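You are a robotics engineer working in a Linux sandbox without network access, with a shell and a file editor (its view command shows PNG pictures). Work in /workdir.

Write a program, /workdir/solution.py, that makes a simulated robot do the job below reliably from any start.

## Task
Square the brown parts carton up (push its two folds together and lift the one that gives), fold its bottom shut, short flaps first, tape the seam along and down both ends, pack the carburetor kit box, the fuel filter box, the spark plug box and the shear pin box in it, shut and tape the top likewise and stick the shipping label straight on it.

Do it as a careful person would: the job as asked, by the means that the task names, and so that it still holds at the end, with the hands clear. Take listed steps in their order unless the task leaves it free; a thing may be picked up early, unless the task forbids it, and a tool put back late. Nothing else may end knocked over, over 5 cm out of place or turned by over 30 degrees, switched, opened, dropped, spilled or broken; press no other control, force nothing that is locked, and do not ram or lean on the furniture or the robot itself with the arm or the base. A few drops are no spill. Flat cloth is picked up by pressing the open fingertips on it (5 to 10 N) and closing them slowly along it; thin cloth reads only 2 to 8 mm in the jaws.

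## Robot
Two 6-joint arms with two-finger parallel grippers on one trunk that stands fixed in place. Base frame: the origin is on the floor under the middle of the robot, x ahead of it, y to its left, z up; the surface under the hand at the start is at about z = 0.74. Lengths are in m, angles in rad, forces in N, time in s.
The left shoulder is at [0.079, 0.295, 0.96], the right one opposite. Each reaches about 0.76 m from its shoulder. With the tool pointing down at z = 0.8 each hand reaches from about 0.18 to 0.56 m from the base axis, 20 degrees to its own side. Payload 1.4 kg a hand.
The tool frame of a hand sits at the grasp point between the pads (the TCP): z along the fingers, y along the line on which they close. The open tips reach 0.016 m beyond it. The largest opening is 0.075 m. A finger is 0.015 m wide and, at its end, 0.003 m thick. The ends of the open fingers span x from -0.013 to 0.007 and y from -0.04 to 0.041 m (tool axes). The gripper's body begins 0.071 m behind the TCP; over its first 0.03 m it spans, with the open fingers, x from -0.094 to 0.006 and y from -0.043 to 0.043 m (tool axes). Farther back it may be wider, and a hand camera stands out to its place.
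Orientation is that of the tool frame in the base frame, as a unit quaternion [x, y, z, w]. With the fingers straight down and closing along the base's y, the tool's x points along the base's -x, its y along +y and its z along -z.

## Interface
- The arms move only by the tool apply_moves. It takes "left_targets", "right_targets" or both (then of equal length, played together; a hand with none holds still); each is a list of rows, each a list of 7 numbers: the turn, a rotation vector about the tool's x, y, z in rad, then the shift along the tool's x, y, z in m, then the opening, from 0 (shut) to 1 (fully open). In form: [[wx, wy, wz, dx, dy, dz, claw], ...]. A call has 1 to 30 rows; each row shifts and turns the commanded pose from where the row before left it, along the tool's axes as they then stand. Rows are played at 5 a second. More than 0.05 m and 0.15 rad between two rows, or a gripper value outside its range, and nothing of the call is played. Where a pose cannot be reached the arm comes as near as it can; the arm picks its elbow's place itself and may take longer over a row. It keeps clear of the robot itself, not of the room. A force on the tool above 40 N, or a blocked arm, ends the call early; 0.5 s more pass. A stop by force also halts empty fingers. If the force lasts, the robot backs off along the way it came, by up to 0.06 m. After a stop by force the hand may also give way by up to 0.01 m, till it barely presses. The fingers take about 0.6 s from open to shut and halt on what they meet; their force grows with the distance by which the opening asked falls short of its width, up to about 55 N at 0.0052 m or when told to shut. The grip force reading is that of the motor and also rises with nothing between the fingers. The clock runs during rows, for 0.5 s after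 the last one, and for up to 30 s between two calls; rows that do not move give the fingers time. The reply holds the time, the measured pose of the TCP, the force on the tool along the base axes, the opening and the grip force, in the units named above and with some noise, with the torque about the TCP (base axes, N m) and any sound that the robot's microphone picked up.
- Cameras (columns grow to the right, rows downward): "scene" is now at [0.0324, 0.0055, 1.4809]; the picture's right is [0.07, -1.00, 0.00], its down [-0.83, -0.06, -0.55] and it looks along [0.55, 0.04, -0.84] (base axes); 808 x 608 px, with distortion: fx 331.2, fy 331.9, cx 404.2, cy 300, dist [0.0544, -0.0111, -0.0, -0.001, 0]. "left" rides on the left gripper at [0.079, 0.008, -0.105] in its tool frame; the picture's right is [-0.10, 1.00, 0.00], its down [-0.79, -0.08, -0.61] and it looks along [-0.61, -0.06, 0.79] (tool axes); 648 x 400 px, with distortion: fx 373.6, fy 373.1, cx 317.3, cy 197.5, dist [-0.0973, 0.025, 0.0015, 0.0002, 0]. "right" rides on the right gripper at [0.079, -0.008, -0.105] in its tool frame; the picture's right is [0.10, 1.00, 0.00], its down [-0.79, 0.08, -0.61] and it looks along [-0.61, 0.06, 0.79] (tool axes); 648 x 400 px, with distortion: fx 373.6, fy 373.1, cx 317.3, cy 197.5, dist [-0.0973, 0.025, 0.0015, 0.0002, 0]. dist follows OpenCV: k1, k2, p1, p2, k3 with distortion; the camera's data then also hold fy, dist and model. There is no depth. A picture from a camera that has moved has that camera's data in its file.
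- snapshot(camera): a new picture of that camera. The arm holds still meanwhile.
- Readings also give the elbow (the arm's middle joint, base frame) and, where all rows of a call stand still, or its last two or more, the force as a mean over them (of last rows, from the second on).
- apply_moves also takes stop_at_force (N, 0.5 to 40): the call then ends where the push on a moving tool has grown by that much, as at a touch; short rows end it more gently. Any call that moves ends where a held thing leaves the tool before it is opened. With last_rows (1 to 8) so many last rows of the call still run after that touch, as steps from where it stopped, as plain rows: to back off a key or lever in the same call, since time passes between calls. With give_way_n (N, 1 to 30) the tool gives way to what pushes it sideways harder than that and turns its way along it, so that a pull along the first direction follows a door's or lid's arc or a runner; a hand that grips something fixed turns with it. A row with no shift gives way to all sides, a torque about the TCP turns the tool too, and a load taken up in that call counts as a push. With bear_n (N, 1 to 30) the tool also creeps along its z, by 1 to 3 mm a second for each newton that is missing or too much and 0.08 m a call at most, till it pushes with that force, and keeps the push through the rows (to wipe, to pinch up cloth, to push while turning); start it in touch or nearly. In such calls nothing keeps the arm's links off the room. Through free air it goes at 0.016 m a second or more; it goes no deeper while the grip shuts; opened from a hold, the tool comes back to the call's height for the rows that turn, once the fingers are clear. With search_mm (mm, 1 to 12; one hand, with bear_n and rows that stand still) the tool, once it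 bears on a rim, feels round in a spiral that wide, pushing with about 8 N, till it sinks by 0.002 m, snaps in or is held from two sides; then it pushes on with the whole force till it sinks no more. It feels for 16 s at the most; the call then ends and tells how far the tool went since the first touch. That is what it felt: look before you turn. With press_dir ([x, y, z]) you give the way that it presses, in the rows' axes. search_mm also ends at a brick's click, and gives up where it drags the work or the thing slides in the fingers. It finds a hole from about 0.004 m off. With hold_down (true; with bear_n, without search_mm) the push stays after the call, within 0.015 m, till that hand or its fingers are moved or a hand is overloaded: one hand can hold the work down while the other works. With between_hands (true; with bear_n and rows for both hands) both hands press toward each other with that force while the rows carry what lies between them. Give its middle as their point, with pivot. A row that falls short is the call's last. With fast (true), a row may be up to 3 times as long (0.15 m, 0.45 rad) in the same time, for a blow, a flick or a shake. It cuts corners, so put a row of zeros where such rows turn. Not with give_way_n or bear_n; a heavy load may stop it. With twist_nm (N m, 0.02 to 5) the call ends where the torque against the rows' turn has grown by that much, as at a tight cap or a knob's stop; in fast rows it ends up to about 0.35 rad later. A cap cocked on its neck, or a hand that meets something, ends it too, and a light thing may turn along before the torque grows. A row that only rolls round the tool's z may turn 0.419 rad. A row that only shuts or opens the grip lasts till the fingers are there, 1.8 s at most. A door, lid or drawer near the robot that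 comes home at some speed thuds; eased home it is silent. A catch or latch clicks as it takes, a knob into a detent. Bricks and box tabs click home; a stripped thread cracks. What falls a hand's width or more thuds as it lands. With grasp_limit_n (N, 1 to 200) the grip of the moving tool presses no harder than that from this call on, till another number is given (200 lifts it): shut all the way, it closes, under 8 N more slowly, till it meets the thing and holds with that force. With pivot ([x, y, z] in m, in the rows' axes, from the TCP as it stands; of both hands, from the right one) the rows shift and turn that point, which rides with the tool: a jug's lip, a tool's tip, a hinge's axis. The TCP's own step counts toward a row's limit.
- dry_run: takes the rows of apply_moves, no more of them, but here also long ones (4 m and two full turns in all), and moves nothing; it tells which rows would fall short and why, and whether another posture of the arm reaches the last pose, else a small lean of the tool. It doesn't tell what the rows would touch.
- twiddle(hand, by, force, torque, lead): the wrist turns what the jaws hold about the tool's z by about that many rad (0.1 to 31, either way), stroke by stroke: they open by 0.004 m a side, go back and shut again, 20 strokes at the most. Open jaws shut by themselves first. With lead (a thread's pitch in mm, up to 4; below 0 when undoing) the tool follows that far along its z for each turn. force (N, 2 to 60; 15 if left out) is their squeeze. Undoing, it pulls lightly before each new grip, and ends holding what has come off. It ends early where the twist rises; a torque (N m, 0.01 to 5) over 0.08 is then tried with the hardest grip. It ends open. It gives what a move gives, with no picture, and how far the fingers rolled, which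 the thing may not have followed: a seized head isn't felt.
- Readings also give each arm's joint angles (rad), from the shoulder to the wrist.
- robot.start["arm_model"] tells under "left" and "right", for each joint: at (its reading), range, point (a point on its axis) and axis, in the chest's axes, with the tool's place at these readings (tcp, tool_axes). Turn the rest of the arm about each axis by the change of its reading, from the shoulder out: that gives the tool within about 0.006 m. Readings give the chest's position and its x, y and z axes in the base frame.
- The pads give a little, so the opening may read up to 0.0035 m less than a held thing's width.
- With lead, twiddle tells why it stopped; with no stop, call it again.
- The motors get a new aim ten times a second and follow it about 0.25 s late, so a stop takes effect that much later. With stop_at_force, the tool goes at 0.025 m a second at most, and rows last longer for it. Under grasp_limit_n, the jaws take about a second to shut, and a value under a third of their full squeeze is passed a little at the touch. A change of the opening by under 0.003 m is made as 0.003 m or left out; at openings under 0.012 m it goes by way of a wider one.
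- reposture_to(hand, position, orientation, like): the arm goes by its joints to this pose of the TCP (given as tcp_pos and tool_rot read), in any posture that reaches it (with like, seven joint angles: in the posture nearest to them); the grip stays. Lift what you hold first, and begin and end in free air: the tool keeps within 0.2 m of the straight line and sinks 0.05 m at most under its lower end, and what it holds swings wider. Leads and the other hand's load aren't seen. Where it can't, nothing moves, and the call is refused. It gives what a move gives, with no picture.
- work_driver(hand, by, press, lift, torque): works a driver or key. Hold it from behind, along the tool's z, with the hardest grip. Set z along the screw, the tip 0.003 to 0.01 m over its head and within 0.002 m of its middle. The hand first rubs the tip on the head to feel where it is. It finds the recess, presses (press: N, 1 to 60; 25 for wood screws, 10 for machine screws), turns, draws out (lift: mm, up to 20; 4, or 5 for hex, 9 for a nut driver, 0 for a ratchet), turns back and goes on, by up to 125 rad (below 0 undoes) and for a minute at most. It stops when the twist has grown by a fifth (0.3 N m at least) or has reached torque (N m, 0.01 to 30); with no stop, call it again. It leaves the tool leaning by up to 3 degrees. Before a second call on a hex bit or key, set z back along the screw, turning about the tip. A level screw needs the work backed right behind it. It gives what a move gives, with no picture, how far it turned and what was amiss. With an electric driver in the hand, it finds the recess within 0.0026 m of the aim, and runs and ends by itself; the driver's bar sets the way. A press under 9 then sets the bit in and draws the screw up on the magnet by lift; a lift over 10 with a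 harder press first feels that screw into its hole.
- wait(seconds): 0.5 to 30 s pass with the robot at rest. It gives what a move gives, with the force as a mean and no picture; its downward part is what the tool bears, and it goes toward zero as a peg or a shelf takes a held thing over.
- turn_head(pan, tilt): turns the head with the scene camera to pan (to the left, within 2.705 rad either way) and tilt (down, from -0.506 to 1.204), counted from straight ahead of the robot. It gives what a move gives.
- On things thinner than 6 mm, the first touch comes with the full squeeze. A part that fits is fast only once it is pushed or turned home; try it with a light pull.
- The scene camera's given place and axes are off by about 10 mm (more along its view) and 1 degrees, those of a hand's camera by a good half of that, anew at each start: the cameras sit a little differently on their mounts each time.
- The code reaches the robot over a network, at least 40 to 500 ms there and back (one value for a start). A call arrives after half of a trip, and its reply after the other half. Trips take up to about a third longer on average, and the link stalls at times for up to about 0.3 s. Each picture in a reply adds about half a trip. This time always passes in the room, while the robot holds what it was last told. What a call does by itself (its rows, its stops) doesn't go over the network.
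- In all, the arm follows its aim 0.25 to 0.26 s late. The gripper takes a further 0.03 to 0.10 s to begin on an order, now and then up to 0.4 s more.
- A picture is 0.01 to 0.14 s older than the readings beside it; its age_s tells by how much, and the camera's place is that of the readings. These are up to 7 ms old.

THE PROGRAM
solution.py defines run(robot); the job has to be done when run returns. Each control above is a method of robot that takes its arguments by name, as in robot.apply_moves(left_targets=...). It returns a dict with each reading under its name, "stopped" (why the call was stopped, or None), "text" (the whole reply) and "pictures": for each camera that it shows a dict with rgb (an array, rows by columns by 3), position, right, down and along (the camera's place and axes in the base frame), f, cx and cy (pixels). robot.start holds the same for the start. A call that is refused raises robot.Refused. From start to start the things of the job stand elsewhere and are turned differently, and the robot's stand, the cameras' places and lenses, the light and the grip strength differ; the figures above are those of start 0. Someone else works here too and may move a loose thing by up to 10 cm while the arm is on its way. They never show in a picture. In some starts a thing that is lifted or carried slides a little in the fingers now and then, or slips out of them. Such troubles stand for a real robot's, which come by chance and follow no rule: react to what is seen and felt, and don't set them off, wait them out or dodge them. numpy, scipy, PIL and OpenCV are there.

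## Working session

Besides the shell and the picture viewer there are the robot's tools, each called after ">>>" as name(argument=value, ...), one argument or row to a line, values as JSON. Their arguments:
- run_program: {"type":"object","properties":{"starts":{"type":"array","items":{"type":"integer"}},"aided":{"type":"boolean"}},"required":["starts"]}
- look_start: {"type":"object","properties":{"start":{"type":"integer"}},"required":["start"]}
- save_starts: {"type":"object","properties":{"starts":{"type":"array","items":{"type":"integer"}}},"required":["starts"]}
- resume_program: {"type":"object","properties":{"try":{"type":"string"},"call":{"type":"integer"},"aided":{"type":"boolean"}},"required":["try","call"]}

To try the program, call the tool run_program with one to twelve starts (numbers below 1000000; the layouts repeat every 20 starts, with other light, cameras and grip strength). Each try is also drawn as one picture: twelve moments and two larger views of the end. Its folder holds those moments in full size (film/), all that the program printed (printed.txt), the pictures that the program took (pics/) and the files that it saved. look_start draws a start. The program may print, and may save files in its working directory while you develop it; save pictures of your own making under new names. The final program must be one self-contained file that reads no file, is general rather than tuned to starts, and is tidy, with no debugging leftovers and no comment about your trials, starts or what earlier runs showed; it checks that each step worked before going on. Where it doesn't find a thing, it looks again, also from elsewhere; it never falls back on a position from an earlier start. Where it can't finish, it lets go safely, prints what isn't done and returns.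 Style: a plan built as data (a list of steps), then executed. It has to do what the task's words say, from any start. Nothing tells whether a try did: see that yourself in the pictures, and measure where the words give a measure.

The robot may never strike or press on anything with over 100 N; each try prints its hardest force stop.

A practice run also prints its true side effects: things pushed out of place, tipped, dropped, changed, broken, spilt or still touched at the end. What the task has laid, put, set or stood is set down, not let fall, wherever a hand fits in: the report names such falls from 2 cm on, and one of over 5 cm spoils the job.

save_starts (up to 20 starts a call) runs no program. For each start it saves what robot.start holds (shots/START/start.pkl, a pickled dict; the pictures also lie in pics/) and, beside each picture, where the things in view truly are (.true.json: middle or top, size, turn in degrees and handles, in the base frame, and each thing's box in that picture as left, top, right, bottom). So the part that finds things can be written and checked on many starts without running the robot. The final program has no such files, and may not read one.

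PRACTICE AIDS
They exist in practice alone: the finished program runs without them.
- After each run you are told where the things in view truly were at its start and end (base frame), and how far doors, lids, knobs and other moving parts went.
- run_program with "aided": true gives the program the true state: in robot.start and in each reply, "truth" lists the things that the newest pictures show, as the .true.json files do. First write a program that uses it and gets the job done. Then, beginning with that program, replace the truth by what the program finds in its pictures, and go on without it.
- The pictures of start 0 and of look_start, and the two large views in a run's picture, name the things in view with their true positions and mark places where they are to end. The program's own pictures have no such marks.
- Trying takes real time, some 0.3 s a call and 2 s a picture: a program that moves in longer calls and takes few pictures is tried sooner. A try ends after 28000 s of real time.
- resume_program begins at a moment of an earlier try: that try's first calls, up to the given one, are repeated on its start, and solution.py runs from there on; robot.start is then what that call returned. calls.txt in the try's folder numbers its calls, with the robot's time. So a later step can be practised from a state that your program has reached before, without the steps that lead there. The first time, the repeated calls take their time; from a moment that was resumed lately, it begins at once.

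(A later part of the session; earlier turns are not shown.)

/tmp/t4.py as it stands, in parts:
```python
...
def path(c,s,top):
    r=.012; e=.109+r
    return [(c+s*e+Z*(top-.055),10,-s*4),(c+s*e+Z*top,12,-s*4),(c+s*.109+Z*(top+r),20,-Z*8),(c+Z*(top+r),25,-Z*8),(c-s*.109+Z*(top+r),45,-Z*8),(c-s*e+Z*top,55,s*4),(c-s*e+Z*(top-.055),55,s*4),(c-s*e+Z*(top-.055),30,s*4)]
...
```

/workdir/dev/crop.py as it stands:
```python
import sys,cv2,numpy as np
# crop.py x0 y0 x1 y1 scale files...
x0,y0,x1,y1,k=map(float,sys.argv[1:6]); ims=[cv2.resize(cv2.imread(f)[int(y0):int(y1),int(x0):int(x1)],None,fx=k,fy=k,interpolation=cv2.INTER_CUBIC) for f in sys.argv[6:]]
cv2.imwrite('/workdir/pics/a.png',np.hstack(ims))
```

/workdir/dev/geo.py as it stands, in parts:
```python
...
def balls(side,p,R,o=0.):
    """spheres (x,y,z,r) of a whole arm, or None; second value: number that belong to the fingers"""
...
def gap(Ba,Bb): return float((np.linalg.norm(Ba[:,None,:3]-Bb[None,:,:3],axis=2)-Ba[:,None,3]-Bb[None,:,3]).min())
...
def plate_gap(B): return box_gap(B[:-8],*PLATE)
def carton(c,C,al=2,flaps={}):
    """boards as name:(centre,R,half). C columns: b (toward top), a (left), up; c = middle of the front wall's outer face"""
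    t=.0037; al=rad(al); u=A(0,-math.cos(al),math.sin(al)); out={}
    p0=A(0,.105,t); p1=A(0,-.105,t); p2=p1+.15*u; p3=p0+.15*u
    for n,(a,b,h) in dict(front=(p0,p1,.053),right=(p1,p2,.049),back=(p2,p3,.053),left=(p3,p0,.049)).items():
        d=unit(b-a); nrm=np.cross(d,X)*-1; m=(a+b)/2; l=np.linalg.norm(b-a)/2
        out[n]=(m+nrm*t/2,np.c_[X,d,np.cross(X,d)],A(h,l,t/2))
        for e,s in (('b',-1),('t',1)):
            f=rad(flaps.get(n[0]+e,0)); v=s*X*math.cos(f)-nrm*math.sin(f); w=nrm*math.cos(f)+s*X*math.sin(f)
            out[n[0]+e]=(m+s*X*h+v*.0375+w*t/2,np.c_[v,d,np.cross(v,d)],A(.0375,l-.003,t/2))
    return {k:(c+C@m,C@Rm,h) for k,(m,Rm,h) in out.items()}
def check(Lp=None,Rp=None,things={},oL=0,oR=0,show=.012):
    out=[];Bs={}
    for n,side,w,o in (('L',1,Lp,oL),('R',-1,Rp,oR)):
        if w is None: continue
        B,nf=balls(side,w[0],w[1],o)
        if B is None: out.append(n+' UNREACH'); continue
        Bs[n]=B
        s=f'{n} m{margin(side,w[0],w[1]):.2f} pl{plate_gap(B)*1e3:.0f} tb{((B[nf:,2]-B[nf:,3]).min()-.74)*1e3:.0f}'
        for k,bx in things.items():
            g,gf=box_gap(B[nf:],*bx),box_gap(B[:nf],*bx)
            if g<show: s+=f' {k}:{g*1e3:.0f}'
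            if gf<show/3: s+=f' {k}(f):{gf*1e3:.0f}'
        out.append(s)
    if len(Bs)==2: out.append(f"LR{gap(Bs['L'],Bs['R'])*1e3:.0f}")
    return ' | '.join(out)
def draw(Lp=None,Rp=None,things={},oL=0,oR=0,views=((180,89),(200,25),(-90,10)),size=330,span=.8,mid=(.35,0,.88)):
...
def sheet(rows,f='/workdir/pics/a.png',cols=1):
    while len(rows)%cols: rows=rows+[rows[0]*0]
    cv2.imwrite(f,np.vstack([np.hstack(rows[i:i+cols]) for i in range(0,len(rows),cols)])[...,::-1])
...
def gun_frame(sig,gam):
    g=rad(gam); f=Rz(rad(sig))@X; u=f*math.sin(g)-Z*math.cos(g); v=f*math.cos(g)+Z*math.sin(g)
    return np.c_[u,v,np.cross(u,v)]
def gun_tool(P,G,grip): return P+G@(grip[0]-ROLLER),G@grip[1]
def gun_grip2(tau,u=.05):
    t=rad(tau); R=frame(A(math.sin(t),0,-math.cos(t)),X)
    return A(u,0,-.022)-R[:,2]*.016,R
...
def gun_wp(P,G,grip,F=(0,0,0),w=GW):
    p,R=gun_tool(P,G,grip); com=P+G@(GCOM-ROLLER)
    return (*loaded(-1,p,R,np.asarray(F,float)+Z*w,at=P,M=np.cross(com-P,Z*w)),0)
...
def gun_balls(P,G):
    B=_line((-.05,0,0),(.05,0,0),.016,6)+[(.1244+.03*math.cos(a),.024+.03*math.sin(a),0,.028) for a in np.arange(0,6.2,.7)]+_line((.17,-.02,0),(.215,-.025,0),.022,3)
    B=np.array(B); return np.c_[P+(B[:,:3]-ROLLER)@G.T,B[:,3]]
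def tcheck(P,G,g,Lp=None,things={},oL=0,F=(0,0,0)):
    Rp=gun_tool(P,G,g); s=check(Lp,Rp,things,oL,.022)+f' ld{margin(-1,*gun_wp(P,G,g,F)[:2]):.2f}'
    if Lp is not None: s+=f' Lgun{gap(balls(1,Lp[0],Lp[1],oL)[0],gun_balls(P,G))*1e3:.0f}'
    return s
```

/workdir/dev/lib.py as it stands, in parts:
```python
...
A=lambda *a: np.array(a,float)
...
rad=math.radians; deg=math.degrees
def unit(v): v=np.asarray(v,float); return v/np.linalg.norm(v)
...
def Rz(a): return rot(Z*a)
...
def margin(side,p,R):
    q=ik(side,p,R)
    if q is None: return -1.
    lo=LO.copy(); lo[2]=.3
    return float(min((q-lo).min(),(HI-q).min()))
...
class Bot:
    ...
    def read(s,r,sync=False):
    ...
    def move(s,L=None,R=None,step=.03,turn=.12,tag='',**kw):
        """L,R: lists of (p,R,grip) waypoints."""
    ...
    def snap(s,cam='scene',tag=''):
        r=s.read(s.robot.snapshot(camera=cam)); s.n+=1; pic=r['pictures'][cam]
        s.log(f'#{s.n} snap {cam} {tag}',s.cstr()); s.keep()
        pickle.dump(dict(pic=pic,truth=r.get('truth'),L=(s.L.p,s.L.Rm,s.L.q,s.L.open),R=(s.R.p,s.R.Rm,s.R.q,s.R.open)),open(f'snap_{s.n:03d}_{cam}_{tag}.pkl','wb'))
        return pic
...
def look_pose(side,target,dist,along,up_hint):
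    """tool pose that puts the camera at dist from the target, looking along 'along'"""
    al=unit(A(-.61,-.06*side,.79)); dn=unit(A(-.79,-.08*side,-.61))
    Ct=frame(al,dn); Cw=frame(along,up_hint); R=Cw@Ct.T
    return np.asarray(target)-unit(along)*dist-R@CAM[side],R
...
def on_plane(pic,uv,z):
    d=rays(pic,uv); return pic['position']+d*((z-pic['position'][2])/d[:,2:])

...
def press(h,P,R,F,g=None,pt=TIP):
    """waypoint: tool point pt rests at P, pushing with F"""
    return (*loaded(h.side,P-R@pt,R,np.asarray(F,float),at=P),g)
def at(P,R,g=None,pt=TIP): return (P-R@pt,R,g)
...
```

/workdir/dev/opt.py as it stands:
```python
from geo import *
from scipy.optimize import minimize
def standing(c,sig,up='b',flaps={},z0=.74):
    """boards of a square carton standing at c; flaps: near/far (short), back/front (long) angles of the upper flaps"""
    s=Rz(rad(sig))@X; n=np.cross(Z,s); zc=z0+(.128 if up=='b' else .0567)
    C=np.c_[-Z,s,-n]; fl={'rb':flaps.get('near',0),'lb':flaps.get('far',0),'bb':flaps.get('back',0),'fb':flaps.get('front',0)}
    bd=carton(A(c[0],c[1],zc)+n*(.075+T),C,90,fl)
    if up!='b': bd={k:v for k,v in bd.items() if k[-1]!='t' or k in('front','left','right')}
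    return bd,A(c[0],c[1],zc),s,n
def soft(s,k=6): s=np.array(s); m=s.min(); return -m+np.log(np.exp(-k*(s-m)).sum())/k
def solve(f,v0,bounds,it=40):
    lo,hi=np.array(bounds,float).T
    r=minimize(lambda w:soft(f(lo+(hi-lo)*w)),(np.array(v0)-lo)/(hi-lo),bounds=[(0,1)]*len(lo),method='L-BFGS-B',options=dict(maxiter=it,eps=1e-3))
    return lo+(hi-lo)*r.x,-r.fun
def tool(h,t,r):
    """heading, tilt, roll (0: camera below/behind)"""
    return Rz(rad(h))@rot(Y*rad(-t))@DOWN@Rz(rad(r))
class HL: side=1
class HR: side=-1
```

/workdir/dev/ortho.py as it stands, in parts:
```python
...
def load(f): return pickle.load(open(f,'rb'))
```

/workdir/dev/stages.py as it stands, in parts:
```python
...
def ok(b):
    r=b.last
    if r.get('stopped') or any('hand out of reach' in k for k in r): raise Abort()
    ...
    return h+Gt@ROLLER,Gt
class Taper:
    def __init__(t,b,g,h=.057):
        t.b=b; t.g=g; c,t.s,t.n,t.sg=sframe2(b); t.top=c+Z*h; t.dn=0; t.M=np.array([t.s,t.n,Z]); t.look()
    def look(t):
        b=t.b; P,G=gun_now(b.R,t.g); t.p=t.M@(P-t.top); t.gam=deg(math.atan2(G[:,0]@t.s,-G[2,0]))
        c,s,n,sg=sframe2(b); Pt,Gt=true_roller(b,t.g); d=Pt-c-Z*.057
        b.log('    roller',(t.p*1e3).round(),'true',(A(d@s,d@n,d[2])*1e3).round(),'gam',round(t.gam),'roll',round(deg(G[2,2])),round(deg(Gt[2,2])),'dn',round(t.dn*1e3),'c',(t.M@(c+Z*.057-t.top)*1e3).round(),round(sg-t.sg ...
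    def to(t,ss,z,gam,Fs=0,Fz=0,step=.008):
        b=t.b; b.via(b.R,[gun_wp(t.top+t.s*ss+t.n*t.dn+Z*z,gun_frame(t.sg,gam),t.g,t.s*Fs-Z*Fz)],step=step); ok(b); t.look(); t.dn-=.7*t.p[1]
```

```bash
cd /workdir; ls runs/049_start8/film; cat > solution.py <<'E'
import sys; sys.path.insert(0,'/workdir/dev')
from stages import *
def run(robot):
    b=Bot(robot); L,R=b.L,b.R
    try:
        b.snap('right'); T=Taper(b,gun_grip2(20)); T.dn=.001; s,n=T.s,T.n
        RL=L.Rm; P=tip(L); RL=tool(T.sg,36,0)
        b.via(L,[at(P-s*.02+Z*.015,RL),at(P-s*.05+Z*.03,RL),at(P-s*.06+n*.05+Z*.05,RL),at(P-s*.03+n*.16+Z*.06,RL)],step=.015); ok(b); b.snap('scene')
        # look at the far wall with the left camera
        tgt=T.top+s*.105-Z*.03
        best=None
        for az in range(20,80,10):
          for el in (10,20,30,40):
            for d in (.22,.28,.34):
                v=-(Rz(rad(T.sg+az))@A(math.cos(rad(el)),0,math.sin(rad(el))))
                for up in (Z,-Z,np.cross(Z,v),-np.cross(Z,v)):
                    p,Rm=look_pose(1,tgt,d,v,up); m=margin(1,p,Rm)
                    if m>.1: b.log('    felt look',az,el,d,up.round(1),m)
        for ss in (-.04,-.07,-.095): T.to(ss,.028,14,-2,6)
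        b.snap('scene')
    except Abort: b.snap('scene')
E
```

```text
00_197s.png
01_208s.png
02_208s.png
03_220s.png
04_220s.png
05_233s.png
06_233s.png
07_233s.png
08_233s.png
09_234s.png
10_234s.png
11_234s.png
```

>>> resume_program(
  try="049_start8",
  call=150,
  aided=true,
)

```text
start 8: the program ran to its end; ended at 242 s after 7 calls; force stops 0; side effects: parcel gun is still touched; picture: runs/050_start8/film.png
truly, at the start (base frame, m): brown parts carton middle [0.43, 0.015, 0.742], turned -90.0 degrees; carburetor kit box middle [0.516, 0.378, 0.757], turned -5.0 degrees; brown parts carton inside top [0.383, 0.015, 0.818], turned -90.0 degrees; fuel filter box middle [0.53, 0.284, 0.761], turned -42.0 degrees; spark plug box middle [0.313, 0.286, 0.753], turned 172.0 degrees; shear pin box middle [0.327, 0.404, 0.755], turned -26.0 degrees; shipping label middle [0.6, -0.305, 0.815], turned -90.0 degrees; brown parts carton back bottom flap middle [0.339, -0.135, 0.751], turned to 0.0 degrees (shut 90.0, open 0.0); brown parts carton front bottom flap middle [0.339, 0.015, 0.742], turned to 0.0 degrees (shut 90.0, open 0.0); brown parts carton left bottom flap middle [0.343, 0.045, 0.748], turned to 0.0 degrees (shut 90.0, open 0.0); brown parts carton back wall middle [0.43, -0.135, 0.751], turned to 178.0 degrees (shut 90.0, open 0.0); brown parts carton left wall middle [0.43, 0.045, 0.748], turned to 2.0 degrees (shut 90.0, open 0.0); brown parts carton left top flap middle [0.517, 0.045, 0.748], turned to 0.0 degrees (shut 90.0, open 0.0); brown parts carton back top flap middle [0.521, -0.135, 0.751], turned to 0.0 degrees (shut 90.0, open 0.0); brown parts carton front top flap middle [0.521, 0.015, 0.742],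 turned to 0.0 degrees (shut 90.0, open 0.0)
truly, at the end (base frame, m): brown parts carton middle [0.421, 0.023, 0.869], turned 144.0 degrees; carburetor kit box middle [0.516, 0.378, 0.757], turned -5.0 degrees; brown parts carton inside top [0.376, -0.039, 0.916], turned 144.0 degrees; fuel filter box middle [0.53, 0.284, 0.761], turned -42.0 degrees; spark plug box middle [0.313, 0.286, 0.753], turned 172.0 degrees; shear pin box middle [0.327, 0.404, 0.755], turned -26.0 degrees; red tape gun middle [0.313, 0.007, 1.085], turned -35.0 degrees; brown parts carton front bottom flap middle [0.399, -0.008, 0.922], turned to 90.3 degrees (shut 90.0, open 0.0); brown parts carton right bottom flap middle [0.317, 0.002, 0.918], turned to 90.1 degrees (shut 90.0, open 0.0); brown parts carton right wall middle [0.287, 0.025, 0.869], turned to 87.4 degrees (shut 90.0, open 0.0); brown parts carton back bottom flap middle [0.348, -0.067, 0.922], turned to 90.3 degrees (shut 90.0, open 0.0); brown parts carton left bottom flap middle [0.43, -0.077, 0.918], turned to 90.0 degrees (shut 90.0, open 0.0); brown parts carton right top flap middle [0.287, 0.025, 0.782], turned to 0.8 degrees (shut 90.0, open 0.0); brown parts carton back wall middle [0.326, -0.098, 0.869], turned to 92.6 degrees (shut 90.0, open 0.0); brown parts carton left wall middle [0.46, -0.1, 0.869], turned to 87.4 degrees (shut 90.0, open 0.0); brown parts carton back top flap middle [0.326, -0.098, 0.778], turned to 0.2 degrees (shut 90.0, open 0.0)
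truly, parts that move: brown parts carton back bottom flap turns from 90 (shut) to 0 (open) degrees: 0 at the start, 0 to 90.3 on the way, 90.3 at the end; brown parts carton front bottom flap turns from 90 (shut) to 0 (open) degrees: 0 at the start, 0 to 90.3 on the way, 90.3 at the end; brown parts carton left bottom flap turns from 90 (shut) to 0 (open) degrees: 0 at the start, 0 to 90.1 on the way, 90 at the end; brown parts carton back wall turns from 90 (shut) to 0 (open) degrees: 178 at the start, 92.6 to 178 on the way, 92.6 at the end; brown parts carton left wall turns from 90 (shut) to 0 (open) degrees: 2 at the start, 2 to 87.4 on the way, 87.4 at the end; brown parts carton left top flap turns from 90 (shut) to 0 (open) degrees: 0 at the start, 0 to 0 on the way, 0 at the end; brown parts carton back top flap turns from 90 (shut) to 0 (open) degrees: 0 at the start, -0.9 to 0.2 on the way, 0.2 at the end; brown parts carton front top flap turns from 90 (shut) to 0 (open) degrees: 0 at the start, 0 to 0 on the way, 0 at the end
```

```bash
cd /workdir; dev/see 20 3 0.55 2; grep 'felt look' runs/050_start8/log.txt | head -30; python3 dev/crop.py 280 200 560 440 2.5 $(ls runs/050_start8/pics/*scene.png | sort -V | tail -2)
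```

```text
resumed /workdir/runs/049_start8/state.pkl 232.6 232.8 0.0003
#1 snap right  C[422,23,869]y144t90 bbf90 fbf90 lbf90 lw87 rbf90 rw87
    roller [-24.   1.  29.] true [-12.  -0.  14.] gam 11 roll 1 0 dn 0 c [0. 0. 0.] 0
#2  L 375,144,1008 e1,-3,1 F-4,0,-4 o30   | C[421,23,869]y144t90 bbf90 fbf90 lbf90 lw87 rbf90 rw87
#3 snap scene  C[421,23,869]y144t90 bbf90 fbf90 lbf90 lw87 rbf90 rw87
#4  R 333,4,1144 e6,0,17 F3,1,5 o22  heard: rip | C[421,23,869]y144t90 bbf90 fbf90 lbf90 lw87 rbf90 rw87
    roller [-57.   2.  29.] true [-42.   0.  15.] gam 12 roll 0 0 dn 1 c [-0. -1.  0.] 0
#5  R 308,22,1144 e5,1,15 F2,0,3 o22  heard: rip | C[421,23,869]y144t90 bbf90 fbf90 lbf90 lw87 rbf90 rw87
    roller [-86.   3.  30.] true [-71.   1.  15.] gam 12 roll 0 0 dn 0 c [-0. -1.  0.] 0
#6  R 287,35,1144 e5,1,14 F2,1,2 o22  heard: rip | C[421,23,869]y144t90 bbf90 fbf90 lbf90 lw87 rbf90 rw87
    roller [-113.    2.   30.] true [-98.   0.  15.] gam 11 roll 0 0 dn -2 c [-0. -1.  0.] 0
#7 snap scene  C[421,23,869]y144t90 bbf90 fbf90 lbf90 lw87 rbf90 rw87
```

View /workdir/pics/a.png

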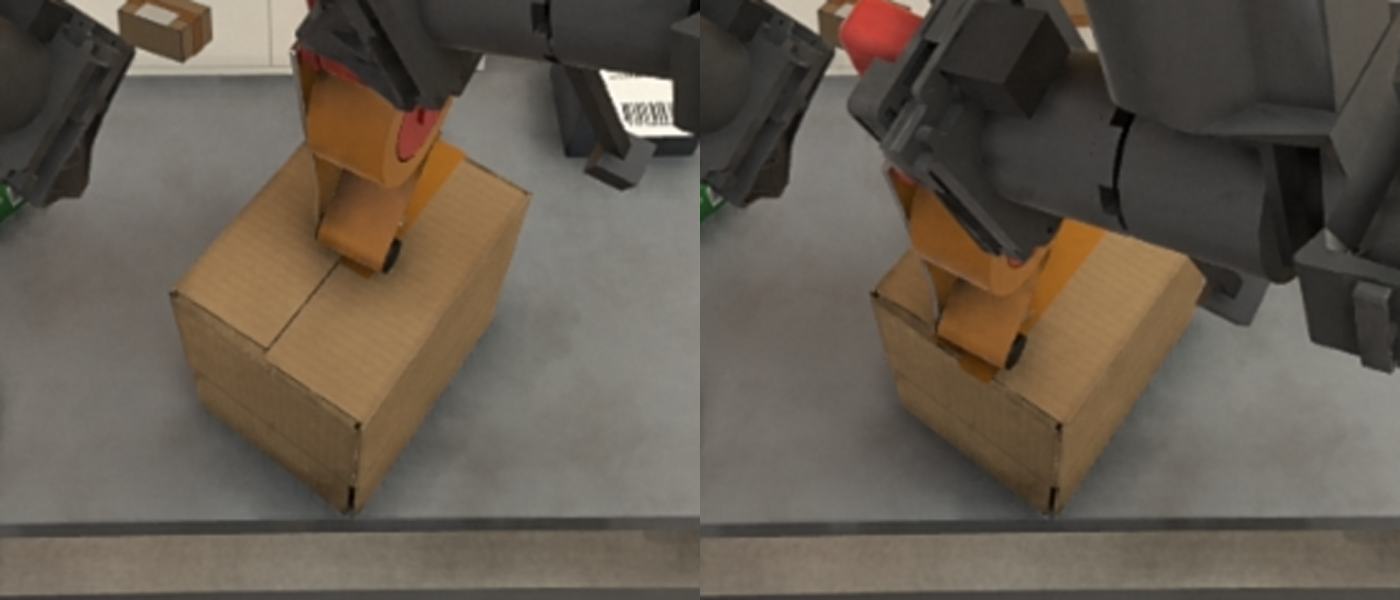

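View /workdir/runs/050_start8/film.png

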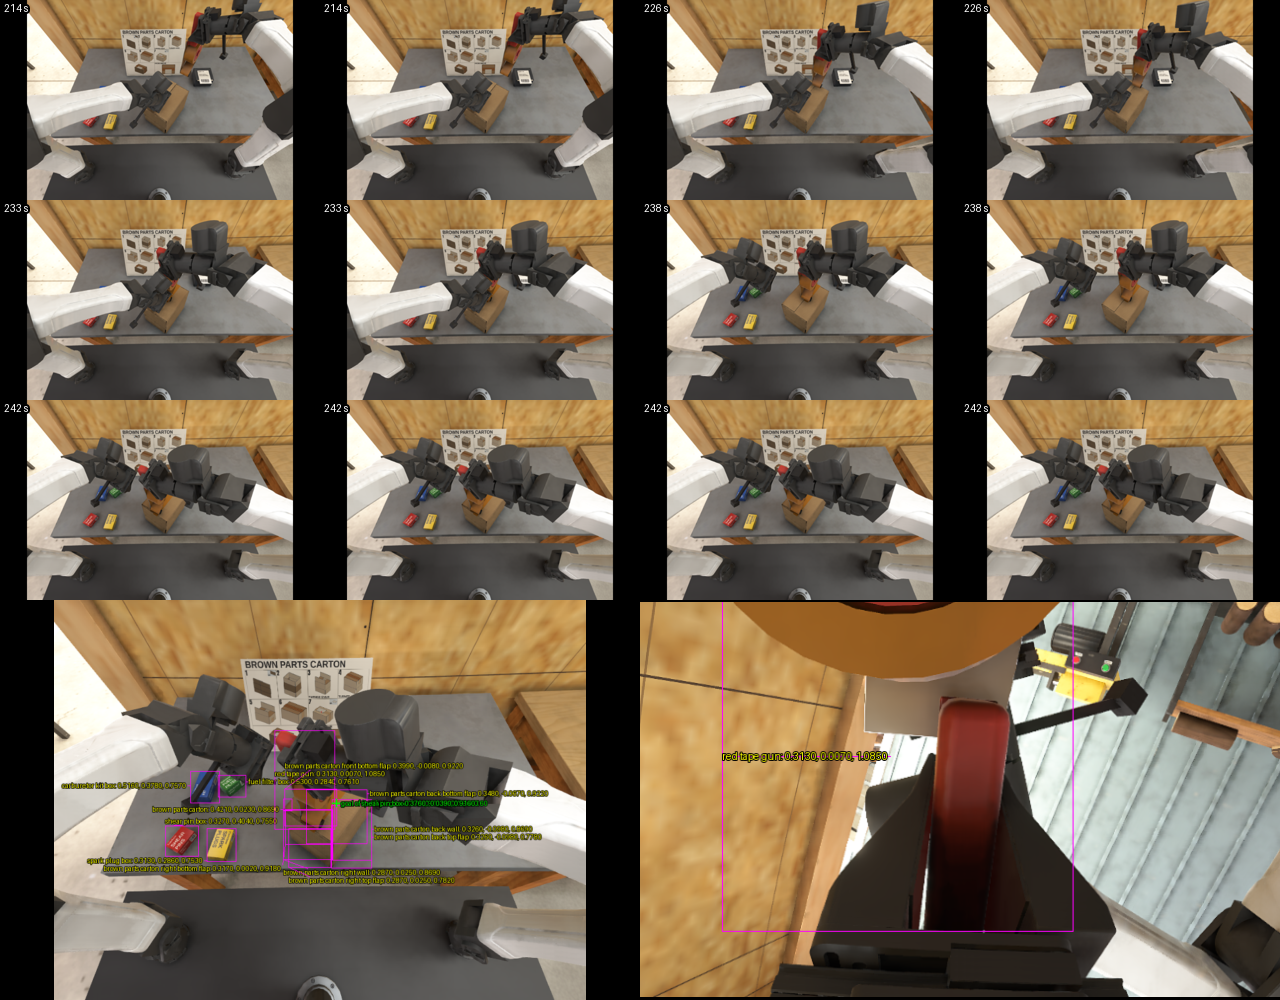

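```bash
cd /workdir; cat > /tmp/c.py <<'E'
import sys; sys.path.insert(0,'/workdir/dev')
from stages import *
sg=-36; s=Rz(rad(sg))@X; n=np.cross(Z,s); top=A(.3735,-.0375,.926); g=gun_grip2(20)
Lp=at(top+n*.055+s*.05,tool(-70,55,0))
print('Lld',margin(1,*press(HL,top+n*.055+s*.05,Lp[1],A(0,0,-12)-s*4)[:2]))
rows=[]
for ss,z,gam,F in ((-.113,.028,12,-Z*6),(-.113,.028,35,-Z*6),(-.113,.028,55,-Z*6),(-.132,.0,55,s*6),(-.132,-.04,55,s*6),(-.132,-.04,65,s*6),(-.132,-.04,30,s*6),(-.16,-.04,55,s*0)):
    P=top+s*ss+Z*z; G=gun_frame(sg,gam); print(ss,z,gam,tcheck(P,G,g,Lp,{},0,F))
    if gam==55 and z<0: rows.append(draw(Lp,gun_tool(P,G,g),standing(top[:2],sg,'b',dict(near=90,far=90,back=90,front=90))[0]))
sheet(rows[:1])
E
python3 /tmp/c.py
```

```text
Lld 1.038554865472669
-0.113 0.028 12 L m0.99 pl227 tb110 | R m1.16 pl238 tb110 | LR57 ld1.16 Lgun29
-0.113 0.028 35 L m0.99 pl227 tb110 | R m0.86 pl224 tb110 | LR58 ld0.87 Lgun56
-0.113 0.028 55 L m0.99 pl227 tb110 | R m0.57 pl198 tb110 | LR57 ld0.59 Lgun48
-0.132 0.0 55 L m0.99 pl227 tb110 | R m0.53 pl170 tb110 | LR55 ld0.39 Lgun44
-0.132 -0.04 55 L m0.99 pl227 tb110 | R m0.53 pl130 tb110 | LR58 ld0.39 Lgun48
-0.132 -0.04 65 L m0.99 pl227 tb110 | R m0.43 pl112 tb110 | LR53 ld0.31 Lgun41
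-0.132 -0.04 30 L m0.99 pl227 tb110 | R m0.90 pl160 tb110 | LR74 ld0.75 Lgun59
-0.16 -0.04 55 L m0.99 pl227 tb110 | R m0.48 pl130 tb110 | LR50 ld0.45 Lgun39
```

View /workdir/pics/a.png

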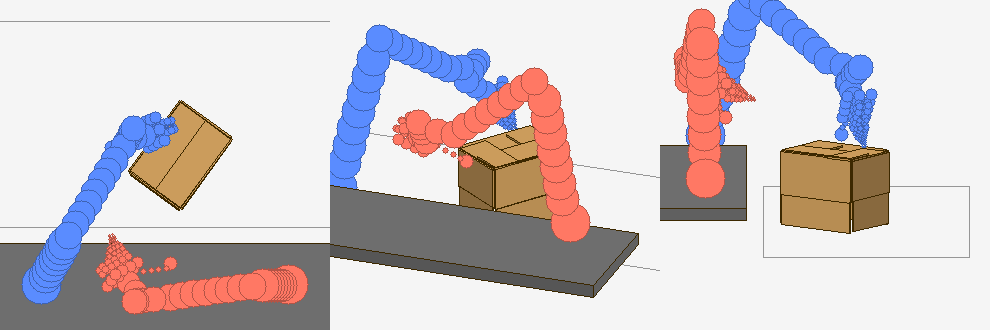

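```bash
cd /workdir; cat > solution.py <<'E'
import sys; sys.path.insert(0,'/workdir/dev')
from stages import *
def run(robot):
    b=Bot(robot); L,R=b.L,b.R
    try:
        b.snap('right'); T=Taper(b,gun_grip2(20)); T.dn=-.002; s,n=T.s,T.n
        T.to(-.10,.028,25,0,5); T.to(-.10,.028,40,0,5)
        P=T.top+n*.052+s*.05; RL=tool(-70,55,0)
        b.via(L,[at(P+n*.03+Z*.06,RL,0),at(P+Z*.02,RL,0)]); ok(b)
        b.via(L,[press(L,P,RL,(0,0,-6),0),press(L,P,RL,(0,0,-12),0)],step=.012); ok(b); P=tip(L)
        T.to(-.10,.028,55,0,5); b.snap('scene'); b.snap('left')
        z0=T.p[2]; ss=T.p[0]
        while T.p[2]>z0-.012 and ss>-.16:
            ss-=.008; T.to(ss,T.p[2],55,0,5)
        b.via(L,[press(L,P,RL,A(0,0,-12)-s*4,0)],step=.012); ok(b); b.snap('scene')
        T.to(T.p[0],T.p[2],55,5,0); s1=T.p[0]
        for z in (-.01,-.025,-.04): T.to(s1,z,55,6,1)
        b.snap('scene')
        for g in (45,35,25): T.to(s1,-.04,g,5,0)
        b.snap('scene')
        T.to(s1-.03,-.04,30,0,0); T.to(s1-.04,.06,20); b.snap('scene')
    except Abort: b.snap('scene')
E
```

```text
(no output)
```

>>> resume_program(
  try="050_start8",
  call=157,
  aided=true,
)

```text
start 8: the program ran to its end; ended at 256 s after 12 calls; force stops 0; side effects: parcel front bottom is still touched; parcel gun is still touched; picture: runs/051_start8/film.png
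truly, at the start (base frame, m): brown parts carton middle [0.43, 0.015, 0.742], turned -90.0 degrees; carburetor kit box middle [0.516, 0.378, 0.757], turned -5.0 degrees; brown parts carton inside top [0.383, 0.015, 0.818], turned -90.0 degrees; fuel filter box middle [0.53, 0.284, 0.761], turned -42.0 degrees; spark plug box middle [0.313, 0.286, 0.753], turned 172.0 degrees; shear pin box middle [0.327, 0.404, 0.755], turned -26.0 degrees; shipping label middle [0.6, -0.305, 0.815], turned -90.0 degrees; brown parts carton back bottom flap middle [0.339, -0.135, 0.751], turned to 0.0 degrees (shut 90.0, open 0.0); brown parts carton front bottom flap middle [0.339, 0.015, 0.742], turned to 0.0 degrees (shut 90.0, open 0.0); brown parts carton left bottom flap middle [0.343, 0.045, 0.748], turned to 0.0 degrees (shut 90.0, open 0.0); brown parts carton back wall middle [0.43, -0.135, 0.751], turned to 178.0 degrees (shut 90.0, open 0.0); brown parts carton left wall middle [0.43, 0.045, 0.748], turned to 2.0 degrees (shut 90.0, open 0.0); brown parts carton left top flap middle [0.517, 0.045, 0.748], turned to 0.0 degrees (shut 90.0, open 0.0); brown parts carton back top flap middle [0.521, -0.135, 0.751], turned to 0.0 degrees (shut 90.0, open 0.0); brown parts carton front top flap middle [0.521, 0.015, 0.742], turned to 0.0 degrees (shut 90.0, open 0.0)
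truly, at the end (base frame, m): brown parts carton middle [0.421, 0.022, 0.869], turned 144.0 degrees; carburetor kit box middle [0.516, 0.378, 0.757], turned -5.0 degrees; brown parts carton inside top [0.375, -0.04, 0.916], turned 144.0 degrees; fuel filter box middle [0.53, 0.284, 0.761], turned -42.0 degrees; spark plug box middle [0.313, 0.286, 0.753], turned 172.0 degrees; shear pin box middle [0.327, 0.404, 0.755], turned -26.0 degrees; shipping label middle [0.6, -0.305, 0.815], turned -90.0 degrees; brown parts carton front bottom flap middle [0.398, -0.009, 0.922], turned to 90.3 degrees (shut 90.0, open 0.0); brown parts carton left bottom flap middle [0.429, -0.077, 0.918], turned to 90.0 degrees (shut 90.0, open 0.0); red tape gun middle [0.228, 0.075, 1.053], turned -35.0 degrees; brown parts carton left wall middle [0.459, -0.101, 0.869], turned to 87.4 degrees (shut 90.0, open 0.0); brown parts carton back bottom flap middle [0.348, -0.068, 0.922], turned to 90.3 degrees (shut 90.0, open 0.0); brown parts carton right bottom flap middle [0.316, 0.001, 0.918], turned to 90.1 degrees (shut 90.0, open 0.0); brown parts carton back wall middle [0.325, -0.098, 0.869], turned to 92.6 degrees (shut 90.0, open 0.0); brown parts carton right wall middle [0.286, 0.025, 0.869], turned to 87.4 degrees (shut 90.0, open 0.0); brown parts carton back top flap middle [0.325, -0.098, 0.778], turned to 0.7 degrees (shut 90.0, open 0.0)
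truly, parts that move: brown parts carton back bottom flap turns from 90 (shut) to 0 (open) degrees: 0 at the start, 0 to 90.3 on the way, 90.3 at the end; brown parts carton front bottom flap turns from 90 (shut) to 0 (open) degrees: 0 at the start, 0 to 90.3 on the way, 90.3 at the end; brown parts carton left bottom flap turns from 90 (shut) to 0 (open) degrees: 0 at the start, 0 to 90.1 on the way, 90 at the end; brown parts carton back wall turns from 90 (shut) to 0 (open) degrees: 178 at the start, 92.6 to 178 on the way, 92.6 at the end; brown parts carton left wall turns from 90 (shut) to 0 (open) degrees: 2 at the start, 2 to 87.4 on the way, 87.4 at the end; brown parts carton left top flap turns from 90 (shut) to 0 (open) degrees: 0 at the start, 0 to 0 on the way, 0 at the end; brown parts carton back top flap turns from 90 (shut) to 0 (open) degrees: 0 at the start, -0.5 to 0.7 on the way, 0.7 at the end; brown parts carton front top flap turns from 90 (shut) to 0 (open) degrees: 0 at the start, 0 to 0 on the way, 0 at the end
```

```bash
cd /workdir; dev/see 30 3 0.55; grep -h 'reach' runs/051_start8/log.txt | cut -c1-400
```

```text
resumed /workdir/runs/050_start8/state.pkl 242.3 242.3 0.0004
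#1 snap right  C[421,23,869]y144t90 bbf90 fbf90 lw87 rbf90 rw87
    roller [-113.    2.   30.] true [-98.   0.  15.] gam 11 roll 0 0 dn 0 c [0. 0. 0.] 0
#2  R 257,51,1137 e-2,-1,4 F2,-1,0 o22  heard: rip | C[421,22,869]y144t90 bbf90 fbf90 lw87 rbf90 rw87
    roller [-106.   -5.   27.] true [-89.  -3.  13.] gam 23 roll 0 0 dn -2 c [-0. -1.  0.] 0
#3  R 222,80,1114 e-2,-3,-4 F2,-1,0 o22   | C[421,22,869]y144t90 bbf90 fbf90 lw87 rbf90 rw87
    roller [-105.   -4.   21.] true [-83.   3.  12.] gam 39 roll 1 0 dn 2 c [-0. -1.  0.] 0
#4  L 443,-15,966 e3,-2,11 F0,0,2 o0   | C[421,22,869]y144t90 bbf90 fbf90 lw87 rbf90 rw87
#5  L 444,-16,947 e47,-41,86 F-2,2,14 o0   | C[421,22,869]y144t90 bbf90 fbf90 lw87 rbf90 rw87
#6  R 192,107,1083 e0,-3,-8 F1,-4,-2 o22   | C[421,22,869]y144t90 bbf90 fbf90 lw87 rbf90 rw87
    roller [-107.    3.   16.] true [-85.  14.  10.] gam 53 roll 1 0 dn 4 c [-0. -1.  0.] 0
#7 snap scene  C[421,22,869]y144t90 bbf90 fbf90 lbf90 lw87 rbf90 rw87
#8 snap left  C[421,22,869]y144t90 bbf90 fbf90 lbf90 lw87 rbf90 rw87
#9  R 182,112,1079 e4,-6,0 F0,-2,1 o22   | C[421,22,869]y144t90 bbf90 fbf90 lbf90 lw87 rbf90 rw87
    roller [-116.    1.   13.] true [-93.  14.   9.] gam 54 roll 0 -1 dn 2 c [-0. -1.  0.] 0
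#10  R 175,113,1076 e4,-9,-1 F2,-6,-1 o22  heard: rip | C[421,22,869]y144t90 bbf90 fbf90 lbf90 lw87 rbf90 rw87
    roller [-120.   -3.   13.] true [-97.   9.   9.] gam 55 roll 0 0 dn 1 c [-0. -1.  0.] 0
#11  R 175,114,1075 e9,-15,-1 F1,-4,-2 o22  right hand out of reach, approached as far as the arm can: row 2 (row 2: the arm would meet the robot's body; short by 0.004 m and 0.0 rad) | C[42
#12 snap scene  C[421,22,869]y144t90 bbf90 fbf90 lbf90 lw87 rbf90 rw87
#11  R 175,114,1075 e9,-15,-1 F1,-4,-2 o22  right hand out of reach, approached as far as the arm can: row 2 (row 2: the arm would meet the robot's body; short by 0.004 m and 0.0 rad) | C[421,22,869]y144t90 bbf90 fbf90 lbf90 lw87 rbf90 rw87
```

View /workdir/pics/a.png

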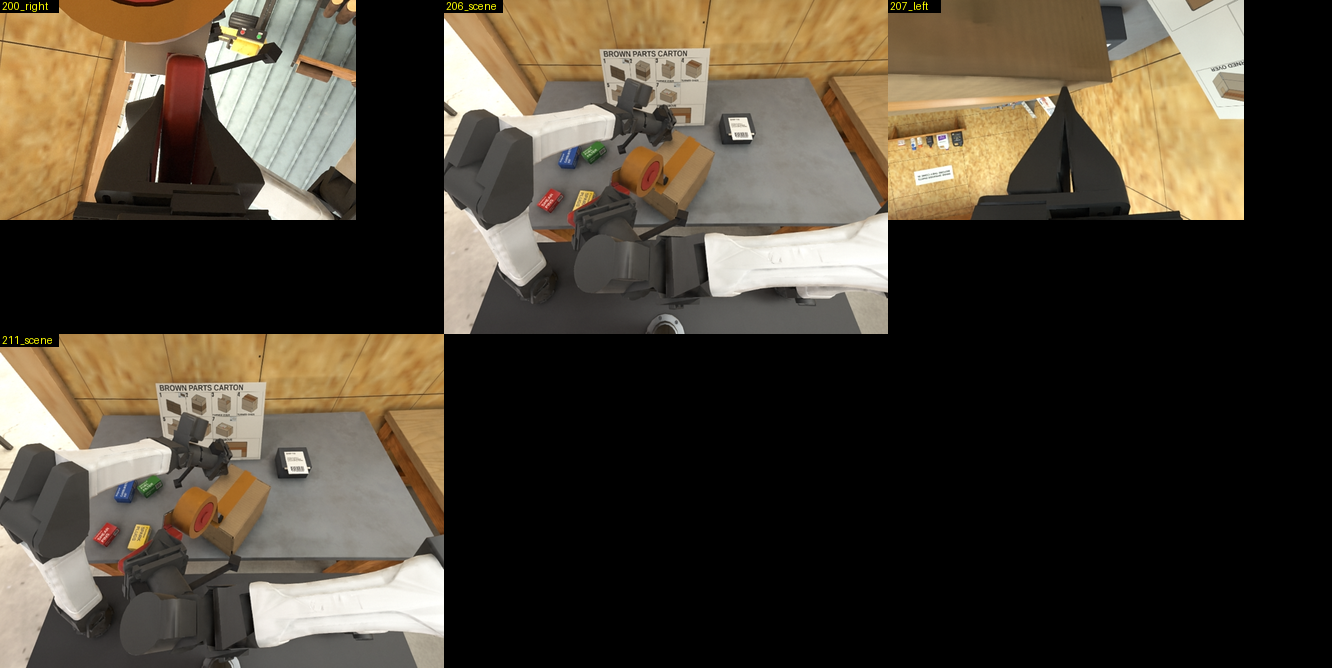

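```bash
cd /workdir
cat > /tmp/c.py <<'E'
import sys; sys.path.insert(0,'/workdir/dev')
from stages import *
d=pickle.load(open('runs/051_start8/snap_012_scene_.pkl','rb')); pic=d['pic']
st=pickle.load(open('runs/051_start8/state.pkl','rb'))
cv2.imwrite('pics/a.png',pic['rgb'][...,::-1])
R=d['R']; B,nf=balls(-1,R[0],R[1],.022)
for x in (-.04,-.02,0):
    g=np.hypot(B[:,0]-x,B[:,1])-B[:,3]; i=g.argmin(); print(x,g[i],B[i],i-len(B))
p0=pickle.load(open('shots/0/start.pkl','rb'))['pictures']['scene']
print(on_plane(p0,[[378,585],[440,585],[409,555]],.85))
print(fk(-1,R[2])[2])
E
python3 /tmp/c.py
```

```text
-0.04 0.04001410099963089 [0.0292 0.0199 1.1644 0.032 ] -18
-0.02 0.02108191646746644 [0.0292 0.0199 1.1644 0.032 ] -18
0 0.0033461308905675183 [0.0292 0.0199 1.1644 0.032 ] -18
[[-0.0412  0.0375  0.85  ]
 [-0.0351 -0.0508  0.85  ]
 [-0.0055 -0.0046  0.85  ]]
[[ 0.06   -0.3     0.96  ]
 [ 0.0581 -0.2801  0.96  ]
 [ 0.0565 -0.2641  1.2235]
 [ 0.0331 -0.0212  1.1594]
 [ 0.0265  0.0474  1.1325]
 [ 0.0265  0.0474  1.1325]]
```

```bash
cd /workdir; python3 - <<'E'
s=open('dev/geo.py').read()
s=s.replace("def carton(c,C","def mast_gap(B): return float((np.hypot(B[:,0]+.04,B[:,1])-B[:,3]).min()-.04)\ndef carton(c,C")
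s=s.replace("        for k,bx in things.items():\n            g,gf","        if mast_gap(B)<.06: s+=f' mast{mast_gap(B)*1e3:.0f}'\n        for k,bx in things.items():\n            g,gf")
open('dev/geo.py','w').write(s)
E
cat > /tmp/c.py <<'E'
import sys; sys.path.insert(0,'/workdir/dev')
from stages import *
def ev(cx,cy,sg,tau,zt,gn=50):
    s=Rz(rad(sg))@X; n=np.cross(Z,s); top=A(cx,cy,zt); g=gun_grip2(tau)
    Ls=balls(1,*at(top-s*.07,tool(sg,36,0))[:2],.03)[0]
    m=[];ms=[];pl=[];lr=[];lb=[];xm=0
    Lb=[balls(1,*at(top+n*.05+s*ss,tool(h,55,0))[:2],0)[0] for ss,h in ((.05,-70),(.08,-70),(.08,-55))]
    for ss,z,gam,F,hold in ((.15,-.04,5,0*s,1),(.11,-.04,5,-s*5,1),(.10,.028,12,-Z*6,1),(.03,.028,12,-Z*6,1),(-.12,.02,gn,-Z*6,2),(-.14,-.045,gn,s*6,2),(-.165,-.045,gn,s*0,2)):
        P=top+s*ss+Z*z; G=gun_frame(sg,gam); w=gun_tool(P,G,g)
        if margin(-1,*w)<0: return None
        wl=gun_wp(P,G,g,F)[:2]; m+=[margin(-1,*w),margin(-1,*wl)]
        if m[-1]<0: return None
        B=balls(-1,*w,.022)[0]; Bl=balls(-1,*wl,.022)[0]; ms+=[mast_gap(B),mast_gap(Bl)]; pl+=[plate_gap(B),plate_gap(Bl)]
        GB=gun_balls(P,G); xm=max(xm,(GB[:,0]+GB[:,3]).max())
        if hold==1: lr.append(gap(Ls,np.vstack([B,GB])) if Ls is not None else -1)
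        else: lb.append([gap(b_,np.vstack([B,GB])) if b_ is not None else -1 for b_ in Lb])
    return min(m),min(ms),min(pl),min(lr),np.array(lb).min(0).max(),xm
for tau in (10,20):
 for sg in (-30,-38,-46,-54):
  for cx,cy in ((.385,-.04),(.41,-.04),(.385,-.09),(.41,-.09),(.40,-.14)):
    out=[]
    for zt in (.926,.853):
        r=ev(cx,cy,sg,tau,zt); out.append('---' if r is None else f'm{r[0]:.2f} mast{r[1]*1e3:3.0f} pl{r[2]*1e3:3.0f} str{r[3]*1e3:3.0f} br{r[4]*1e3:3.0f} x{r[5]:.2f}')
    print(tau,sg,cx,cy,*out,sep=' | ')
E
python3 /tmp/c.py
```

```text
10 | -30 | 0.385 | -0.04 | m0.59 mast-14 pl116 str 45 br 77 x0.61 | m0.45 mast-14 pl 43 str 45 br 77 x0.61
10 | -30 | 0.41 | -0.04 | m0.59 mast 12 pl116 str 45 br 69 x0.64 | m0.42 mast 12 pl 43 str 45 br 74 x0.64
10 | -30 | 0.385 | -0.09 | m0.42 mast  0 pl116 str 45 br 88 x0.61 | m0.27 mast  0 pl 43 str 45 br 91 x0.61
10 | -30 | 0.41 | -0.09 | m0.42 mast 23 pl116 str 45 br 85 x0.64 | m0.26 mast 23 pl 43 str 45 br 89 x0.64
10 | -30 | 0.4 | -0.14 | m0.28 mast 31 pl116 str 45 br 92 x0.63 | m0.08 mast 31 pl 43 str 45 br 94 x0.63
10 | -38 | 0.385 | -0.04 | m0.59 mast  1 pl116 str 45 br 28 x0.60 | m0.55 mast  1 pl 43 str 45 br 33 x0.60
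10 | -38 | 0.41 | -0.04 | m0.67 mast 22 pl116 str 45 br 21 x0.62 | m0.52 mast 21 pl 43 str 45 br 32 x0.62
10 | -38 | 0.385 | -0.09 | m0.59 mast -4 pl116 str 45 br 59 x0.60 | m0.45 mast -4 pl 43 str 45 br 64 x0.60
10 | -38 | 0.41 | -0.09 | m0.58 mast 21 pl116 str 45 br 52 x0.62 | m0.45 mast 21 pl 43 str 45 br 57 x0.62
10 | -38 | 0.4 | -0.14 | m0.41 mast 21 pl116 str 45 br 66 x0.61 | m0.25 mast 21 pl 43 str 45 br 69 x0.61
10 | -46 | 0.385 | -0.04 | m0.49 mast 12 pl116 str 45 br -9 x0.57 | m0.49 mast 12 pl 43 str 45 br  0 x0.57
10 | -46 | 0.41 | -0.04 | m0.56 mast 31 pl116 str 45 br-14 x0.60 | m0.56 mast 31 pl 43 str 45 br  9 x0.60
10 | -46 | 0.385 | -0.09 | m0.49 mast 15 pl116 str 45 br 16 x0.57 | m0.49 mast 14 pl 43 str 45 br 32 x0.57
10 | -46 | 0.41 | -0.09 | m0.57 mast 34 pl116 str 45 br 10 x0.60 | m0.55 mast 34 pl 43 str 45 br 29 x0.60
10 | -46 | 0.4 | -0.14 | m0.55 mast 27 pl116 str 45 br 36 x0.59 | m0.44 mast 27 pl 43 str 45 br 39 x0.59
10 | -54 | 0.385 | -0.04 | m0.40 mast 29 pl116 str 45 br-20 x0.55 | m0.40 mast 28 pl 43 str 45 br -1 x0.55
10 | -54 | 0.41 | -0.04 | m0.46 mast 45 pl116 str 45 br-22 x0.57 | m0.46 mast 45 pl 44 str 45 br  2 x0.57
10 | -54 | 0.385 | -0.09 | m0.41 mast 29 pl116 str 45 br -7 x0.55 | m0.41 mast 29 pl 43 str 45 br 14 x0.55
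10 | -54 | 0.41 | -0.09 | m0.47 mast 48 pl116 str 45 br -5 x0.57 | m0.47 mast 48 pl 44 str 45 br 13 x0.57
10 | -54 | 0.4 | -0.14 | m0.46 mast 44 pl116 str 45 br  1 x0.56 | m0.46 mast 44 pl 43 str 45 br 16 x0.56
20 | -30 | 0.385 | -0.04 | m0.53 mast-19 pl133 str 45 br 77 x0.61 | m0.53 mast-20 pl 60 str 45 br 77 x0.61
20 | -30 | 0.41 | -0.04 | m0.61 mast  4 pl133 str 45 br 69 x0.64 | m0.61 mast  4 pl 60 str 45 br 74 x0.64
20 | -30 | 0.385 | -0.09 | m0.52 mast-27 pl133 str 45 br 88 x0.61 | m0.43 mast-27 pl 60 str 45 br 91 x0.61
20 | -30 | 0.41 | -0.09 | m0.56 mast -0 pl133 str 45 br 85 x0.64 | m0.42 mast -0 pl 60 str 45 br 89 x0.64
20 | -30 | 0.4 | -0.14 | m0.45 mast 11 pl133 str 45 br 92 x0.63 | m0.24 mast 11 pl 60 str 45 br 94 x0.63
20 | -38 | 0.385 | -0.04 | m0.44 mast -8 pl133 str 45 br 28 x0.60 | m0.44 mast -8 pl 60 str 45 br 33 x0.60
20 | -38 | 0.41 | -0.04 | m0.51 mast 12 pl133 str 45 br 21 x0.62 | m0.51 mast 12 pl 60 str 45 br 32 x0.62
20 | -38 | 0.385 | -0.09 | m0.43 mast -9 pl133 str 45 br 59 x0.60 | m0.43 mast -9 pl 60 str 45 br 64 x0.60
20 | -38 | 0.41 | -0.09 | m0.51 mast 15 pl133 str 45 br 52 x0.62 | m0.51 mast 15 pl 60 str 45 br 57 x0.62
20 | -38 | 0.4 | -0.14 | m0.47 mast  2 pl133 str 45 br 66 x0.61 | m0.42 mast  2 pl 60 str 45 br 69 x0.61
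20 | -46 | 0.385 | -0.04 | m0.35 mast 10 pl133 str 45 br-11 x0.57 | m0.35 mast 10 pl 60 str 45 br  0 x0.57
20 | -46 | 0.41 | -0.04 | m0.41 mast 28 pl133 str 45 br-14 x0.60 | m0.41 mast 28 pl 60 str 45 br  8 x0.60
20 | -46 | 0.385 | -0.09 | m0.35 mast  8 pl133 str 45 br 16 x0.57 | m0.35 mast  8 pl 60 str 45 br 32 x0.57
20 | -46 | 0.41 | -0.09 | m0.42 mast 28 pl133 str 45 br 10 x0.60 | m0.42 mast 28 pl 60 str 45 br 29 x0.60
20 | -46 | 0.4 | -0.14 | m0.40 mast 23 pl133 str 45 br 36 x0.59 | m0.40 mast 23 pl 60 str 45 br 39 x0.59
20 | -54 | 0.385 | -0.04 | m0.27 mast 28 pl133 str 45 br-40 x0.55 | m0.27 mast 28 pl 60 str 45 br-15 x0.55
20 | -54 | 0.41 | -0.04 | m0.32 mast 44 pl133 str 45 br-36 x0.57 | m0.32 mast 44 pl 60 str 45 br-10 x0.57
20 | -54 | 0.385 | -0.09 | m0.28 mast 28 pl133 str 45 br -7 x0.55 | m0.28 mast 28 pl 60 str 45 br 12 x0.55
20 | -54 | 0.41 | -0.09 | m0.33 mast 46 pl133 str 45 br-10 x0.57 | m0.33 mast 46 pl 60 str 45 br 12 x0.57
20 | -54 | 0.4 | -0.14 | m0.32 mast 41 pl133 str 45 br  0 x0.56 | m0.32 mast 41 pl 60 str 45 br 16 x0.56
```

```bash
cd /workdir; python3 - <<'E'
s=open('dev/stages.py').read()
s=s.replace("t.dn-=.7*t.p[1]","t.dn-=.7*(t.tp[1] if t.use_true else t.p[1])").replace("class Taper:\n","class Taper:\n    use_true=False\n").replace("d=Pt-c-Z*.057\n","d=Pt-c-Z*.057; t.tp=A(d@s,d@n,d[2])\n")
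open('dev/stages.py','w').write(s)
E
cat > solution.py <<'E'
import sys; sys.path.insert(0,'/workdir/dev')
from stages import *
def run(robot):
    b=Bot(robot); L,R=b.L,b.R
    try:
        g=gun_grip2(20); b.snap('right'); T=Taper(b,g); T.use_true=True; T.dn=-.002; s,n=T.s,T.n
        P=tip(L); RL=tool(-70,55,0); d=A(.05,-.02,0)
        b.move(L=[press(L,P+d,RL,A(0,0,-12)+unit(d)*6,0)],R=[gun_wp(T.top+d-s*.10+Z*.022,gun_frame(T.sg,40),g,-Z*3)],step=.008); ok(b)
        P=tip(L); b.via(L,[press(L,P,RL,A(0,0,-12),0)],step=.012); b.snap('scene'); b.snap('right')
        T=Taper(b,g); T.use_true=True; T.dn=-.008; s,n=T.s,T.n
        T.to(T.p[0],T.p[2],48,0,5)
        z0=T.p[2]; ss=T.p[0]
        while T.p[2]>z0-.012 and ss>-.17:
            ss-=.008; T.to(ss,T.p[2],48,0,5)
        b.via(L,[press(L,P,RL,A(0,0,-12)-s*4,0)],step=.012); ok(b); b.snap('scene')
        T.to(T.p[0],T.p[2],48,5,0); s1=T.p[0]
        for z in (-.01,-.025,-.04): T.to(s1,z,48,6,1)
        b.snap('scene')
        for k in (40,32,24): T.to(s1,-.04,k,5,0)
        b.snap('scene')
        T.to(s1-.03,-.04,30,0,0); T.to(s1-.04,.06,20); b.snap('scene')
    except Abort: b.snap('scene')
E
```

```text
(no output)
```

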